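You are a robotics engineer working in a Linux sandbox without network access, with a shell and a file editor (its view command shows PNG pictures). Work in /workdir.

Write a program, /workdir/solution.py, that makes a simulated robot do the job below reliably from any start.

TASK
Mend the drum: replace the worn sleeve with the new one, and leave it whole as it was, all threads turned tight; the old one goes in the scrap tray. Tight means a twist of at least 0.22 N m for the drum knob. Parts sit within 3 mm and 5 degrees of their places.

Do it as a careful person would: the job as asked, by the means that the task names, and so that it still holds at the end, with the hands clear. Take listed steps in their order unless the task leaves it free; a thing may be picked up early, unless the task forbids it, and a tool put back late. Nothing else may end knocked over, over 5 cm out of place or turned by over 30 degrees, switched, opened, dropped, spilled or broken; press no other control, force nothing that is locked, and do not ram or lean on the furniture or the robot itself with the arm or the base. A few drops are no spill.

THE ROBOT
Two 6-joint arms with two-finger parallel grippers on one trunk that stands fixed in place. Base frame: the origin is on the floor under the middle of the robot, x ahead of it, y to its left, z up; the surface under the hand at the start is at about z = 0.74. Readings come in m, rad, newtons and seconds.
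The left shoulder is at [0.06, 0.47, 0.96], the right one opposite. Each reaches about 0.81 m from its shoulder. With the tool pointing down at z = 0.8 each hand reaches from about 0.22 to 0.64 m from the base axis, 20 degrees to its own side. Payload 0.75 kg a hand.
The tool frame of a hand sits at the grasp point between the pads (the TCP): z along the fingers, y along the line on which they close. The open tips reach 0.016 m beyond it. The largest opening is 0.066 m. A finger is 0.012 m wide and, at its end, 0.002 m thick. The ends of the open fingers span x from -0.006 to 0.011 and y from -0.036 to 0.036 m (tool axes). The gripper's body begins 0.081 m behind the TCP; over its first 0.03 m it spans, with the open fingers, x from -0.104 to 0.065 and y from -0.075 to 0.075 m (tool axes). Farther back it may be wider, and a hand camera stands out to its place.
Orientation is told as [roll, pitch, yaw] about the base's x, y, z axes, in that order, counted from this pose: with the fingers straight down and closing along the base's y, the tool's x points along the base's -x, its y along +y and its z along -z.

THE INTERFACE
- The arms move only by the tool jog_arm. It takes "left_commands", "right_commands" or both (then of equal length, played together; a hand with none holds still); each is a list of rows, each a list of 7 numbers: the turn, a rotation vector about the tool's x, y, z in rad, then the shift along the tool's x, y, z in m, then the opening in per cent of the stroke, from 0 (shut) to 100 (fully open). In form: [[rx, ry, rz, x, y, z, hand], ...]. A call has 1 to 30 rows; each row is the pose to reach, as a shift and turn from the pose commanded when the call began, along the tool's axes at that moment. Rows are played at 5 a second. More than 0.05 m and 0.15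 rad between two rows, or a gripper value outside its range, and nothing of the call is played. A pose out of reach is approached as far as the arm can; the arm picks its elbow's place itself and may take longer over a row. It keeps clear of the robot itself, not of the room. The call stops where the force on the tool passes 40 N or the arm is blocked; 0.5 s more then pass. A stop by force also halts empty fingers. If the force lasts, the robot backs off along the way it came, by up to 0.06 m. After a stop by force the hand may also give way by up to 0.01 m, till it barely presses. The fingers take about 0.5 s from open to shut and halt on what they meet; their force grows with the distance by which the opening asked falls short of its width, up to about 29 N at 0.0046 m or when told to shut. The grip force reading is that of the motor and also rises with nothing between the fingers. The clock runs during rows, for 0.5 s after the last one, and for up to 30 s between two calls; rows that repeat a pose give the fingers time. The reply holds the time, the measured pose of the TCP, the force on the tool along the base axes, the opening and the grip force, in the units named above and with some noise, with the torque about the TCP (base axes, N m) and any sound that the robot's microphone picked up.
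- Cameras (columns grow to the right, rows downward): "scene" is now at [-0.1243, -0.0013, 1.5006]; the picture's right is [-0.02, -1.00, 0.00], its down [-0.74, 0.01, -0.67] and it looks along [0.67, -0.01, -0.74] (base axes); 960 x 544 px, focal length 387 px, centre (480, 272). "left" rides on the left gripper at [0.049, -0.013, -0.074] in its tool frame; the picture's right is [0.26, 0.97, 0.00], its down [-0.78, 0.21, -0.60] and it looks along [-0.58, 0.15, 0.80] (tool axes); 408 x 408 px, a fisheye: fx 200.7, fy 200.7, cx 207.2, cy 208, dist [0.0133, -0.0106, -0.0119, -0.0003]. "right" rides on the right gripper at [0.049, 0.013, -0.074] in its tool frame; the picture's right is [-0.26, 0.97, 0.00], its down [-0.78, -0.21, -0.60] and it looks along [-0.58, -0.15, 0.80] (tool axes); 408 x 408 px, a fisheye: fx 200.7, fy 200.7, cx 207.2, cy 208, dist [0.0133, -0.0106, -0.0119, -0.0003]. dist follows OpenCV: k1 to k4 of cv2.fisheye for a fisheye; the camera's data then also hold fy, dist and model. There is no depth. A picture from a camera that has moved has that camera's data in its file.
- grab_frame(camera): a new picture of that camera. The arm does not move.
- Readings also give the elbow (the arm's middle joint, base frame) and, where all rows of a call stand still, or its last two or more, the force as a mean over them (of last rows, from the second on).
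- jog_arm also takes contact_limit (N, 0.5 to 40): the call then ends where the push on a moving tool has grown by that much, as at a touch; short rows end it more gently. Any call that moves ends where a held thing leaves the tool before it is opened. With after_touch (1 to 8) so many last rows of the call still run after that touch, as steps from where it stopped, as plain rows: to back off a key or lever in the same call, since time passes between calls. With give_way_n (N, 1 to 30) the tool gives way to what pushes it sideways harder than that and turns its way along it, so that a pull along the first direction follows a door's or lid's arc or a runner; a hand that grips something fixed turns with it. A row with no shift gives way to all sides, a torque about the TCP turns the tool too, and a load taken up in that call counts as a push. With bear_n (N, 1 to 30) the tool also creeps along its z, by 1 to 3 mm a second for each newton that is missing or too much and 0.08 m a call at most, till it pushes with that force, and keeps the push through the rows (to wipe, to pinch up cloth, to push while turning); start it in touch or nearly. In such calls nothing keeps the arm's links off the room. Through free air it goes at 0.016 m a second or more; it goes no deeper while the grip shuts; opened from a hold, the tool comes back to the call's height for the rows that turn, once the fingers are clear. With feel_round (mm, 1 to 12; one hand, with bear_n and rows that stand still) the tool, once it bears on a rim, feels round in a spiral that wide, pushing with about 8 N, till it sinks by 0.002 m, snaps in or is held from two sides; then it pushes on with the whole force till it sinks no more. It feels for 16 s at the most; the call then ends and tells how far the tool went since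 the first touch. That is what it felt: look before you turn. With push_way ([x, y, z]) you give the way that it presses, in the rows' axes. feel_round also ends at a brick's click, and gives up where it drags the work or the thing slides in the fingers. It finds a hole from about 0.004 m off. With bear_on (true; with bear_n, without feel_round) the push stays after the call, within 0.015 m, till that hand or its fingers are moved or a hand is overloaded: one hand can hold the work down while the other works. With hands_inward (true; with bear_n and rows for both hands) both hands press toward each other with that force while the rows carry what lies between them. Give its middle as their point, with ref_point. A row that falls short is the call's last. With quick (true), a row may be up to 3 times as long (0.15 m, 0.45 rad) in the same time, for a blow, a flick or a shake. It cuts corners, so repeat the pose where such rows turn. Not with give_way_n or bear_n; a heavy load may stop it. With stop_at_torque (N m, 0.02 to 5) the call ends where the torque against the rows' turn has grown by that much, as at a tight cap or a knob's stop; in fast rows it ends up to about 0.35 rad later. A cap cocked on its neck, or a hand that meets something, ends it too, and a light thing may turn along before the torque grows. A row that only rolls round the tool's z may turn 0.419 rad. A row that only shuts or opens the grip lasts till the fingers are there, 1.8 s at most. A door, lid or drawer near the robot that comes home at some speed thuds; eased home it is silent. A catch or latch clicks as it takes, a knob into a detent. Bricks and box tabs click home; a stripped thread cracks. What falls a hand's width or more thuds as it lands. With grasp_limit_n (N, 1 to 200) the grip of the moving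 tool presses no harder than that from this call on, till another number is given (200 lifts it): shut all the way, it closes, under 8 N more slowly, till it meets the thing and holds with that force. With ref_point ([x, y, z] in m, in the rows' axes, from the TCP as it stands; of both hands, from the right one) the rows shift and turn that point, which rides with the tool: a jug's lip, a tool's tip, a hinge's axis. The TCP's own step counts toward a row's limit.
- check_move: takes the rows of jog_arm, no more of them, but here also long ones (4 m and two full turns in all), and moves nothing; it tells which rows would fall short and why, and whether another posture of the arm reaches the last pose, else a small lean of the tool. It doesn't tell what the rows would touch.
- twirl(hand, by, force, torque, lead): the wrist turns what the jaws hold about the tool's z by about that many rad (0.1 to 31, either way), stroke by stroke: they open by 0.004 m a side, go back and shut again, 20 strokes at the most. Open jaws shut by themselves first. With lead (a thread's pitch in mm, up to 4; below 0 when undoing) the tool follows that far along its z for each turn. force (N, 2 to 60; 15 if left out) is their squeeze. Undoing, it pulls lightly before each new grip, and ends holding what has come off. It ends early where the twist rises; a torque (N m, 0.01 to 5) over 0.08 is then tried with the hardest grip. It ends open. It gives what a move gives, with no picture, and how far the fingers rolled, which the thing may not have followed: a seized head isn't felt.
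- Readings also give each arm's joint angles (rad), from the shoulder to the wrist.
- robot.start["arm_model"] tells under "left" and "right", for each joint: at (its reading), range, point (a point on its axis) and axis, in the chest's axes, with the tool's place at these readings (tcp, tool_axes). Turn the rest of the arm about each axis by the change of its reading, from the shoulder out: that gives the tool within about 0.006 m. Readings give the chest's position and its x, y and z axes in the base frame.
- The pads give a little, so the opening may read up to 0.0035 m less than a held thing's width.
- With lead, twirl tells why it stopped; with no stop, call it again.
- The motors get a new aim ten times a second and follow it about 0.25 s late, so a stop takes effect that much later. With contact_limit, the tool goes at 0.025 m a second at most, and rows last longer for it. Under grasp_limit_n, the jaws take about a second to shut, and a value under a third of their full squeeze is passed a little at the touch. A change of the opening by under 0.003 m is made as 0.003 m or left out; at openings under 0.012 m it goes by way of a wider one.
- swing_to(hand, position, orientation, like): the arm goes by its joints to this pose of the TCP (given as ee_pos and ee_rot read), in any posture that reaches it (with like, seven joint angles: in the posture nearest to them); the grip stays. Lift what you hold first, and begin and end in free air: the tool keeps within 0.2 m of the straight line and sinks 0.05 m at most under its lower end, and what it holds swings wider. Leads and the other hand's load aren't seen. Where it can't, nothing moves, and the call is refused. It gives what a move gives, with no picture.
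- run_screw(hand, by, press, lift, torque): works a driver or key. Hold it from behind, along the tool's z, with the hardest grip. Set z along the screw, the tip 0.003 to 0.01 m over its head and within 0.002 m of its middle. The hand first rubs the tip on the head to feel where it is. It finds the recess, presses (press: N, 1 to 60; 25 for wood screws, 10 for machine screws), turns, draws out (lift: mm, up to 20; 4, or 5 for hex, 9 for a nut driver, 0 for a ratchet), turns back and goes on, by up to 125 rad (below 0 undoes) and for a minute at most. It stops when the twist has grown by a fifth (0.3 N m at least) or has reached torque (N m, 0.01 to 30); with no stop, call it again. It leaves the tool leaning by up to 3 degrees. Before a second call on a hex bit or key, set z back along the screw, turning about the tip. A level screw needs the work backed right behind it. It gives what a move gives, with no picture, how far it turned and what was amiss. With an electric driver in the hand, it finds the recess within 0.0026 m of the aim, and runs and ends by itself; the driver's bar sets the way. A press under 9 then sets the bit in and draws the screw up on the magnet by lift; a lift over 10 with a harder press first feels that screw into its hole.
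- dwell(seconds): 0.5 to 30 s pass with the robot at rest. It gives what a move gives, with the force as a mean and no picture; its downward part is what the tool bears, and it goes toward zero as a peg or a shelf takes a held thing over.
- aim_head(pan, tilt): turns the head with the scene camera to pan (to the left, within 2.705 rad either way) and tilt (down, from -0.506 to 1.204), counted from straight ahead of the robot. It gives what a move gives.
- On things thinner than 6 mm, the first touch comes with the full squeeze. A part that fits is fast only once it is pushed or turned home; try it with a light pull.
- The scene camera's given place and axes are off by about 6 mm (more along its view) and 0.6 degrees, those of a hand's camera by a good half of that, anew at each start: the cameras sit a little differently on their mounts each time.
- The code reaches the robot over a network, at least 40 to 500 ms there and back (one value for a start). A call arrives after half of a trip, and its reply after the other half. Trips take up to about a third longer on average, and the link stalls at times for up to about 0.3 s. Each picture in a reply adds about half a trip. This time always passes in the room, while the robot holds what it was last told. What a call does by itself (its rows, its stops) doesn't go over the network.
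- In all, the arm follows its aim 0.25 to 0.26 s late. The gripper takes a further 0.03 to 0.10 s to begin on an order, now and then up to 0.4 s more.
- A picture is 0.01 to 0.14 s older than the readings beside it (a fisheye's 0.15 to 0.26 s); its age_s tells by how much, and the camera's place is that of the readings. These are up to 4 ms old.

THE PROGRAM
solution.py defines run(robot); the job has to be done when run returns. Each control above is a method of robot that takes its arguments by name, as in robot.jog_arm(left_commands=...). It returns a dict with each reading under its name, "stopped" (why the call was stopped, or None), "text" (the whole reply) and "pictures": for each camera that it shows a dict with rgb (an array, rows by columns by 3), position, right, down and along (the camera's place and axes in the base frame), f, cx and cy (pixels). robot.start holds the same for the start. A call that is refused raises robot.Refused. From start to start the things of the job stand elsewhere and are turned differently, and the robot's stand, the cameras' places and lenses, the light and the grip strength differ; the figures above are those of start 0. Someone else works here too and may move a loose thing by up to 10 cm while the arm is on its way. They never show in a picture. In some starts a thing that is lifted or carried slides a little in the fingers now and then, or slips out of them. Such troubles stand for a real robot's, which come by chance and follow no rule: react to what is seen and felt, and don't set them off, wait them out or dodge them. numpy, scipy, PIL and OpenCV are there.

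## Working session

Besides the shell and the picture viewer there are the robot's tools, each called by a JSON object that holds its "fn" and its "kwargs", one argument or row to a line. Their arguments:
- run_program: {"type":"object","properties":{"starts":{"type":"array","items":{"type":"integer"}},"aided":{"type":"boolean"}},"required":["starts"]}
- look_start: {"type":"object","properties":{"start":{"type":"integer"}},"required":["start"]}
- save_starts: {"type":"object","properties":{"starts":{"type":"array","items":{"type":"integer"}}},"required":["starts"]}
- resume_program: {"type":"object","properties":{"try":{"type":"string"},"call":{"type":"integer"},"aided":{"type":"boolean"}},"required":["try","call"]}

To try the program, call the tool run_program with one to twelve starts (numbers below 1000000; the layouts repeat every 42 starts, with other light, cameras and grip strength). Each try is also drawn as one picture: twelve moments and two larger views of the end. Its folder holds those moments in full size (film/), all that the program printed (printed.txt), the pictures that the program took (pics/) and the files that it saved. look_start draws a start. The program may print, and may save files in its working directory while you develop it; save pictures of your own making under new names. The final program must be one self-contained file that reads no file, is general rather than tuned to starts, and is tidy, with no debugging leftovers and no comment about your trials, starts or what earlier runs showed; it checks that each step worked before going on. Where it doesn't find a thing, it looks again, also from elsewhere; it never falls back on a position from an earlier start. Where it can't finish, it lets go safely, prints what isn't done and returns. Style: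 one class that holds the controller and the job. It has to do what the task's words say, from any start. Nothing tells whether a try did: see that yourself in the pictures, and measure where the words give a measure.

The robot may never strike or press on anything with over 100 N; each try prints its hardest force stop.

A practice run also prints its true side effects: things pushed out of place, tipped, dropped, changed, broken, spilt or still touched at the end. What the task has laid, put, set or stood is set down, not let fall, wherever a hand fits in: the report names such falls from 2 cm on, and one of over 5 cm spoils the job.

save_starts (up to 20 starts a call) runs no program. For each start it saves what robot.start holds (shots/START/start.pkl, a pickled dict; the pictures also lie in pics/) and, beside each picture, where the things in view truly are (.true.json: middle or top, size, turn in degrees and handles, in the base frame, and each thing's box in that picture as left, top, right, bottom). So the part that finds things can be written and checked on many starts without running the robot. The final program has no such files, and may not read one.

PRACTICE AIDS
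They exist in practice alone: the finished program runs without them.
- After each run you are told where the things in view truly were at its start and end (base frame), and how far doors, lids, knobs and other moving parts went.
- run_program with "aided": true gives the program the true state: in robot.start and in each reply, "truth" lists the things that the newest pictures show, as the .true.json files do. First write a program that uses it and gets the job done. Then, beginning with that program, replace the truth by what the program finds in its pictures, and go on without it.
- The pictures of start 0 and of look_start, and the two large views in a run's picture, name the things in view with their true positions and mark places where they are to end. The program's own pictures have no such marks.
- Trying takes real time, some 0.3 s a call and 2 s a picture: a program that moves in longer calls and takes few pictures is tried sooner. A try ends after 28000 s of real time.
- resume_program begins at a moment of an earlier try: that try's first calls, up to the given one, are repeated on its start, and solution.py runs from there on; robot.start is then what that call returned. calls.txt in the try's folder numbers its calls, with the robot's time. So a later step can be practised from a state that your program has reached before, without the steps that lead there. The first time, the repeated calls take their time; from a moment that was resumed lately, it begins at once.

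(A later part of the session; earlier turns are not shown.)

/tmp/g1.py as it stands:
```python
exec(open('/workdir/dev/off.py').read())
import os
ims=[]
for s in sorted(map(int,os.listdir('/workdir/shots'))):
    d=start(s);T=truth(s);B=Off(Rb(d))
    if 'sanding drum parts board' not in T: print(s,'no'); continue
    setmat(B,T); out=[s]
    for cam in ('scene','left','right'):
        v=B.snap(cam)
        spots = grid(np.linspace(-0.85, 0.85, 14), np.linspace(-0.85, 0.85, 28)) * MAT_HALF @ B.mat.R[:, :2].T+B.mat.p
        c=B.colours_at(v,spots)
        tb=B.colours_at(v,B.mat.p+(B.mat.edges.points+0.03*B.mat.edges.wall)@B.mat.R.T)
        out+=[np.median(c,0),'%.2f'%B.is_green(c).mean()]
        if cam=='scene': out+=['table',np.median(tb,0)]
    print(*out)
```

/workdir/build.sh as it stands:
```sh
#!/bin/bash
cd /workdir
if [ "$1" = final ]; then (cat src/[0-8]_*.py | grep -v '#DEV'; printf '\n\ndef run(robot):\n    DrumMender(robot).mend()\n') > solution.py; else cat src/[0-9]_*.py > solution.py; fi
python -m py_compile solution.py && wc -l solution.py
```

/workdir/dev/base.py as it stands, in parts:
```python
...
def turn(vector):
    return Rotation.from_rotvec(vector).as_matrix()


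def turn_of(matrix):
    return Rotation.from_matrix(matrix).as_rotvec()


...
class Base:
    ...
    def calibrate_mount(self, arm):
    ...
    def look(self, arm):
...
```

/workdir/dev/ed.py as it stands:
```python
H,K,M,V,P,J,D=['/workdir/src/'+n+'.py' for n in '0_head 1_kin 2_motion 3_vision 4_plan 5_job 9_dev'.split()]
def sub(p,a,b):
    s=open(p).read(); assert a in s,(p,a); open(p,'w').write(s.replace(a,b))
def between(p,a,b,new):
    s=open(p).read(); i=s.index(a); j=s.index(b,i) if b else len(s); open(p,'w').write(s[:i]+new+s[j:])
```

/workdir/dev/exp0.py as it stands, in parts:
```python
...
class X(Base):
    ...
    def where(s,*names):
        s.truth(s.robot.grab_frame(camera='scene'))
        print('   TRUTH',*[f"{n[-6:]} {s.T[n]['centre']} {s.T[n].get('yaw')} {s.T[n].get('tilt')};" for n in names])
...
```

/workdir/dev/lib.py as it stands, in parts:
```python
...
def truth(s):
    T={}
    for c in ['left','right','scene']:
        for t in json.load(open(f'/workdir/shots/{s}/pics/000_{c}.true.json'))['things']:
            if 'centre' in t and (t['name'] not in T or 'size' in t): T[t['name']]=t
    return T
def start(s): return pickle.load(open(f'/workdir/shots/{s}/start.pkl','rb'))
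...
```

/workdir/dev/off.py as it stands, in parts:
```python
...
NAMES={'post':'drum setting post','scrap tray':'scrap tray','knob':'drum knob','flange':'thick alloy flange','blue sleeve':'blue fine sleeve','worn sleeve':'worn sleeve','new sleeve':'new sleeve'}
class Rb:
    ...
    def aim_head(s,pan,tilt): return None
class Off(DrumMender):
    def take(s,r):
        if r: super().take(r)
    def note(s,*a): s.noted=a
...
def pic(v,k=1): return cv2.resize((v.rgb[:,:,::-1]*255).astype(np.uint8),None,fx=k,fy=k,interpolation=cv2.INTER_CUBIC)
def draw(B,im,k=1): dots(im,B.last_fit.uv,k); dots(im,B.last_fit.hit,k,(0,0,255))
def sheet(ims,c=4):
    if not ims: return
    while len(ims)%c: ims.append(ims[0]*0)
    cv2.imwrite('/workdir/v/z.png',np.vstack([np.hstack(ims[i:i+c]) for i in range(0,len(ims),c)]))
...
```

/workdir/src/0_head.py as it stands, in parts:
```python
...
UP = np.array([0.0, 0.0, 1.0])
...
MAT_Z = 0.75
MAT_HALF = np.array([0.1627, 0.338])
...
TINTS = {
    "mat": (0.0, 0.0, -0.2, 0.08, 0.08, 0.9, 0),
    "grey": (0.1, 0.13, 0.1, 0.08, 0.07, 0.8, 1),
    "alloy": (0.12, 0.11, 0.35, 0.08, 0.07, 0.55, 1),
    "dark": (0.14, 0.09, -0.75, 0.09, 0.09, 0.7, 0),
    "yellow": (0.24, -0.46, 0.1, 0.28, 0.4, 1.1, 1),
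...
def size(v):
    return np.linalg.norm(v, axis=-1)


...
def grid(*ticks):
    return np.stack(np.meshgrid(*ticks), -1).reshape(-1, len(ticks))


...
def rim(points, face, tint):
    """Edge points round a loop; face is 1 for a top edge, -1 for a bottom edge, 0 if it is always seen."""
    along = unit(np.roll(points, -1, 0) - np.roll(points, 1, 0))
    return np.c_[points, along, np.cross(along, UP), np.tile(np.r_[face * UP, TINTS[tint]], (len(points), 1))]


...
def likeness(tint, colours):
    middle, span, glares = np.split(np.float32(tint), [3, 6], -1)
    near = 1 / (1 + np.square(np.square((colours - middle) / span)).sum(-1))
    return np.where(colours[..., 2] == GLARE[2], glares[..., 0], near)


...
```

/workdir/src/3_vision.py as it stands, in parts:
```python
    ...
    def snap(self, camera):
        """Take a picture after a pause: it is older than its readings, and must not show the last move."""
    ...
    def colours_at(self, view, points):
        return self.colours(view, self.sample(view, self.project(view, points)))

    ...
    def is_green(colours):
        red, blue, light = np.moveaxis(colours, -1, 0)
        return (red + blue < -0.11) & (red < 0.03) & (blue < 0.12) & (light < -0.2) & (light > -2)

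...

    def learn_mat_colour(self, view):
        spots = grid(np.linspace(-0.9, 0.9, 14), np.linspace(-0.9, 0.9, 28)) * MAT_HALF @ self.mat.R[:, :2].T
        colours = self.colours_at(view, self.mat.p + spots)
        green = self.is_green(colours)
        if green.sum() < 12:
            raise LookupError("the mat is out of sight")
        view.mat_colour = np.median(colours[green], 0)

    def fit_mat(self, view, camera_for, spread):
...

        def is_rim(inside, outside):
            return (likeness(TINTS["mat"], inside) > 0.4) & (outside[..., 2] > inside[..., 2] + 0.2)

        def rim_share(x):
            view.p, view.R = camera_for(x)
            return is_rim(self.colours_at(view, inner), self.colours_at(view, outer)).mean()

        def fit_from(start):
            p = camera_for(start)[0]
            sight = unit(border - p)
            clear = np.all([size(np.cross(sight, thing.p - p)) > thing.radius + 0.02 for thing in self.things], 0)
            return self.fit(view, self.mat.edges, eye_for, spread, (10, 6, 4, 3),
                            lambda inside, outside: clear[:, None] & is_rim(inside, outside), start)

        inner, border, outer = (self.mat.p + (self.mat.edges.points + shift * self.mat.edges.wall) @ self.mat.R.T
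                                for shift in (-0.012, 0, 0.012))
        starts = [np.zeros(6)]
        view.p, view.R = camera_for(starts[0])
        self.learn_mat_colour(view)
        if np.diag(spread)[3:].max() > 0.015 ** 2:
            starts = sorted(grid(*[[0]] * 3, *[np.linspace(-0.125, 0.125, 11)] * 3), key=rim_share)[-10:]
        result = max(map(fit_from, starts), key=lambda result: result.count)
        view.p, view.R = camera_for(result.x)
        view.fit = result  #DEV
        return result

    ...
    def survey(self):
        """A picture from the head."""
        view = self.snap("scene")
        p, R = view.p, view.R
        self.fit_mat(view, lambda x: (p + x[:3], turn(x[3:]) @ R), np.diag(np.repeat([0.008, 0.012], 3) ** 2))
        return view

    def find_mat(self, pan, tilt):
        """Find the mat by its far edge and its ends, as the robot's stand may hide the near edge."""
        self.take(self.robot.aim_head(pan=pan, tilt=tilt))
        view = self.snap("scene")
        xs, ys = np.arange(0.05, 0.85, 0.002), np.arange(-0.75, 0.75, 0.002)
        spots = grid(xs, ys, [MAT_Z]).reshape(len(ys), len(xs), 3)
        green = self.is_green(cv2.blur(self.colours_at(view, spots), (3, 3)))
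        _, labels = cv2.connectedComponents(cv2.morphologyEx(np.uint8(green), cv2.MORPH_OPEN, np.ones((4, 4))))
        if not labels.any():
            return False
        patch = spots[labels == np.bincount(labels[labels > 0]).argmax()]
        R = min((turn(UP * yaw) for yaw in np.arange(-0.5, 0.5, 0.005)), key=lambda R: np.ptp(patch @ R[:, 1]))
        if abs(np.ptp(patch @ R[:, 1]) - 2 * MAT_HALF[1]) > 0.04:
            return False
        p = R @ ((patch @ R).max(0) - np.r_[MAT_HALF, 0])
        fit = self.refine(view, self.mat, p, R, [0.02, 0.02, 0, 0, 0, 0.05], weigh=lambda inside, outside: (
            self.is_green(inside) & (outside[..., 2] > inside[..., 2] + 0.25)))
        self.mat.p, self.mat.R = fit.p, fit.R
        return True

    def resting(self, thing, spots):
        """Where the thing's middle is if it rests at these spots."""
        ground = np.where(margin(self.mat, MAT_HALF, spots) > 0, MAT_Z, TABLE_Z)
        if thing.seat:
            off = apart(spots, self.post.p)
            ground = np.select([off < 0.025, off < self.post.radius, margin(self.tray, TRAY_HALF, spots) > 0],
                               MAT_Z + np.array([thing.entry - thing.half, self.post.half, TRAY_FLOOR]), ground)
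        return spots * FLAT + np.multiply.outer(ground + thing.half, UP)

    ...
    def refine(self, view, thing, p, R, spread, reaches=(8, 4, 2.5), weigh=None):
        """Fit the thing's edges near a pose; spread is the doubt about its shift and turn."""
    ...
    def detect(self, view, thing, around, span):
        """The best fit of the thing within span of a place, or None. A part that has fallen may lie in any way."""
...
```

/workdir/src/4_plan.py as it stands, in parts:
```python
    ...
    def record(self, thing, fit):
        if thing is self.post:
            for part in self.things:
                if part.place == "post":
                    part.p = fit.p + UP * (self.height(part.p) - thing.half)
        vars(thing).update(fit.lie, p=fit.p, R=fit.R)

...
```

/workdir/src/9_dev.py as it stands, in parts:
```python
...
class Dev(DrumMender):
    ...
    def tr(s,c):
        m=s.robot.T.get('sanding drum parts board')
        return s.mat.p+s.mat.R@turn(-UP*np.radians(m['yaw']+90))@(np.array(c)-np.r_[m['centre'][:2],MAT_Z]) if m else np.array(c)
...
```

{"fn": "save_starts", "kwargs": {
  "starts": [440,441,442,443,444,445,446,447,448,449,450,451,452,453,454,455,456,457,458,459]
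}}

```text
shots/440: start.pkl, pics/000_scene.true.json, pics/000_right.true.json, pics/000_left.true.json
shots/441: start.pkl, pics/000_scene.true.json, pics/000_right.true.json, pics/000_left.true.json
shots/442: start.pkl, pics/000_scene.true.json, pics/000_right.true.json, pics/000_left.true.json
shots/443: start.pkl, pics/000_scene.true.json, pics/000_right.true.json, pics/000_left.true.json
shots/444: start.pkl, pics/000_scene.true.json, pics/000_right.true.json, pics/000_left.true.json
shots/445: start.pkl, pics/000_scene.true.json, pics/000_right.true.json, pics/000_left.true.json
shots/446: start.pkl, pics/000_scene.true.json, pics/000_right.true.json, pics/000_left.true.json
shots/447: start.pkl, pics/000_scene.true.json, pics/000_right.true.json, pics/000_left.true.json
shots/448: start.pkl, pics/000_scene.true.json, pics/000_right.true.json, pics/000_left.true.json
shots/449: start.pkl, pics/000_scene.true.json, pics/000_right.true.json, pics/000_left.true.json
shots/450: start.pkl, pics/000_scene.true.json, pics/000_right.true.json, pics/000_left.true.json
shots/451: start.pkl, pics/000_scene.true.json, pics/000_right.true.json, pics/000_left.true.json
shots/452: start.pkl, pics/000_scene.true.json, pics/000_right.true.json, pics/000_left.true.json
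shots/453: start.pkl, pics/000_scene.true.json, pics/000_right.true.json, pics/000_left.true.json
shots/454: start.pkl, pics/000_scene.true.json, pics/000_right.true.json, pics/000_left.true.json
shots/455: start.pkl, pics/000_scene.true.json, pics/000_right.true.json, pics/000_left.true.json
shots/456: start.pkl, pics/000_scene.true.json, pics/000_right.true.json, pics/000_left.true.json
shots/457: start.pkl, pics/000_scene.true.json, pics/000_right.true.json, pics/000_left.true.json
shots/458: start.pkl, pics/000_scene.true.json, pics/000_right.true.json, pics/000_left.true.json
shots/459: start.pkl, pics/000_scene.true.json, pics/000_right.true.json, pics/000_left.true.json
```

```bash
cd /workdir; python /tmp/g1.py | awk '$1>100' | cut -c1-130; grep -n "is_green" src/*.py
```

```text
420 [-0.04 -0.18 -0.6 ] 0.80 table [ 0.05 -0.14 -0.14] [-0.05 -0.16 -0.45] 0.66 [-0.01 -0.16 -0.42] 0.60
421 [-0.09 -0.18 -0.66] 0.77 table [ 0.07 -0.12 -0.35] [-0.1  -0.13 -0.7 ] 0.81 [ 0.    0.   -3.91] 0.04
422 [-0.08 -0.19 -0.51] 0.81 table [0. 0. 3.] [-0.04 -0.18 -0.48] 0.68 [-0.05 -0.21 -0.73] 0.71
423 [-0.08 -0.15 -0.64] 0.81 table [ 0.14 -0.18 -0.18] [-0.06 -0.15 -0.7 ] 0.68 [-0.1  -0.12 -0.59] 0.57
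424 [-0.07 -0.12 -0.51] 0.77 table [0. 0. 3.] [-0.04 -0.17 -0.72] 0.76 [-0.08 -0.11 -0.61] 0.54
425 [-0.12 -0.16 -0.59] 0.81 table [ 0.01 -0.06 -0.15] [-0.02 -0.18 -0.66] 0.79 [ 0.01 -0.2  -0.5 ] 0.64
426 [-0.07 -0.18 -0.7 ] 0.82 table [ 0.09 -0.16 -0.24] [-0.05 -0.18 -0.53] 0.75 [-0.04 -0.19 -0.8 ] 0.65
427 [-0.09 -0.11 -0.5 ] 0.67 table [0. 0. 3.] [-0.07 -0.11 -0.46] 0.77 [-0.09 -0.1  -0.54] 0.61
428 [-0.11 -0.11 -0.91] 0.82 table [ 0.1  -0.13 -0.46] [-0.1  -0.14 -0.66] 0.79 [-0.11 -0.14 -0.74] 0.76
429 [-0.09 -0.13 -0.53] 0.81 table [0. 0. 3.] [-0.09 -0.13 -0.53] 0.73 [-0.08 -0.14 -0.63] 0.66
430 [-0.09 -0.17 -0.67] 0.83 table [ 0.13 -0.2  -0.21] [-0.08 -0.16 -0.88] 0.75 [-0.12 -0.14 -0.74] 0.67
431 [-0.03 -0.18 -0.43] 0.82 table [0. 0. 3.] [-0.1  -0.14 -0.67] 0.81 [-0.03 -0.18 -0.44] 0.72
432 [-0.02 -0.18 -0.55] 0.80 table [ 0.12 -0.17 -0.13] [-0.07 -0.16 -0.45] 0.76 [-0.07 -0.13 -0.51] 0.59
433 [-0.03 -0.22 -0.55] 0.79 table [ 0.12 -0.15 -0.17] [ 0.03 -0.22 -0.54] 0.52 [-0.   -0.19 -0.57] 0.57
434 [-0.08 -0.15 -0.57] 0.82 table [0. 0. 3.] [-0.08 -0.15 -0.46] 0.81 [-0.12 -0.12 -0.38] 0.61
435 [-0.   -0.21 -0.44] 0.79 table [0. 0. 3.] [-0.02 -0.18 -0.42] 0.66 [-0.02 -0.15 -0.21] 0.16
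436 [-0.05 -0.19 -0.64] 0.81 table [ 0.17 -0.21 -0.25] [ 0.   -0.2  -0.46] 0.69 [-0.04 -0.18 -0.45] 0.66
437 no
438 [-0.05 -0.17 -0.64] 0.82 table [ 0.09 -0.14 -0.19] [-0.09 -0.14 -0.62] 0.75 [-0.07 -0.14 -0.61] 0.66
439 [-0.09 -0.15 -0.5 ] 0.70 table [0. 0. 3.] [-0.06 -0.16 -0.46] 0.74 [-0.05 -0.13 -0.56] 0.48
440 [-0.09 -0.15 -0.64] 0.82 table [ 0.12 -0.17 -0.15] [-0.08 -0.15 -0.5 ] 0.75 [-0.07 -0.14 -0.92] 0.57
441 [-0.1  -0.08 -0.51] 0.79 table [ 0.05 -0.09 -0.09] [-0.12 -0.05 -0.51] 0.70 [-0.1  -0.06 -0.36] 0.60
442 [-0.11 -0.1  -0.81] 0.81 table [ 0.11 -0.13 -0.43] [-0.08 -0.11 -0.61] 0.73 [-0.09 -0.11 -0.7 ] 0.57
443 [-0.05 -0.17 -0.66] 0.81 table [ 0.12 -0.15 -0.29] [-0.06 -0.14 -0.39] 0.74 [-0.02 -0.18 -0.81] 0.69
444 [-0.08 -0.14 -0.64] 0.81 table [ 0.15 -0.18 -0.29] [-0.05 -0.14 -0.57] 0.69 [-0.08 -0.13 -0.59] 0.56
445 [ 0.01 -0.24 -0.9 ] 0.72 table [ 0.2  -0.25 -0.38] [-0.05 -0.23 -0.81] 0.75 [-0.03 -0.2  -0.92] 0.49
446 [-0.05 -0.15 -0.76] 0.69 table [ 0.1  -0.14 -0.29] [-0.11 -0.12 -0.62] 0.84 [-0.08 -0.13 -0.56] 0.61
447 [-0.1  -0.15 -0.48] 0.80 table [0. 0. 3.] [-0.09 -0.15 -0.46] 0.67 [-0.07 -0.14 -0.61] 0.56
448 [-0.06 -0.12 -0.74] 0.78 table [ 0.17 -0.15 -0.26] [-0.07 -0.14 -0.69] 0.75 [-0.06 -0.15 -0.54] 0.69
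449 [-0.19 -0.08 -0.7 ] 0.79 table [ 0.05 -0.11 -0.26] [-0.07 -0.12 -0.63] 0.62 [-0.1  -0.11 -0.6 ] 0.56
450 [-0.08 -0.11 -0.64] 0.81 table [ 0.15 -0.14 -0.2 ] [-0.06 -0.12 -0.48] 0.70 [-0.07 -0.11 -0.6 ] 0.63
451 [-0.08 -0.18 -0.61] 0.83 table [ 0.14 -0.2  -0.2 ] [-0.07 -0.18 -0.58] 0.78 [-0.08 -0.17 -0.78] 0.63
452 [-0.07 -0.12 -0.51] 0.84 table [0. 0. 3.] [-0.11 -0.09 -0.64] 0.77 [-0.05 -0.12 -0.43] 0.68
453 [-0.05 -0.12 -0.49] 0.81 table [0. 0. 3.] [ 0.01 -0.16 -0.35] 0.78 [-0.04 -0.12 -0.44] 0.57
454 [-0.09 -0.16 -0.89] 0.81 table [ 0.11 -0.17 -0.43] [-0.07 -0.18 -0.61] 0.76 [-0.09 -0.16 -0.58] 0.76
455 [-0.07 -0.15 -0.71] 0.66 table [ 0.06 -0.05 -0.16] [-0.12 -0.14 -0.69] 0.71 [-0.01 -0.21 -0.7 ] 0.58
456 [-0.07 -0.18 -0.56] 0.84 table [ 0.1  -0.22 -0.1 ] [-0.05 -0.22 -0.64] 0.74 [-0.03 -0.18 -0.5 ] 0.65
457 [-0.12 -0.1  -0.59] 0.76 table [ 0.01 -0.   -0.2 ] [-0.13 -0.11 -0.48] 0.84 [-0.09 -0.12 -0.62] 0.66
458 [-0.07 -0.18 -0.8 ] 0.73 table [ 0.1  -0.19 -0.36] [-0.06 -0.14 -0.67] 0.66 [-0.07 -0.18 -0.58] 0.77
459 [-0.13 -0.11 -0.57] 0.82 table [0. 0. 3.] [-0.15 -0.08 -0.59] 0.71 [-0.12 -0.11 -0.76] 0.57
src/3_vision.py:39:    def is_green(colours):
src/3_vision.py:105:            return (inside[..., 2] < np.minimum(-0.65, outside[..., 2] - 0.15)) * (1 - 0.8 * self.is_green(inside))
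src/3_vision.py:115:        green = self.is_green(colours)
src/3_vision.py:196:        green = self.is_green(cv2.blur(self.colours_at(view, spots), (3, 3)))
src/3_vision.py:206:            self.is_green(inside) & (outside[..., 2] > inside[..., 2] + 0.25)))
```

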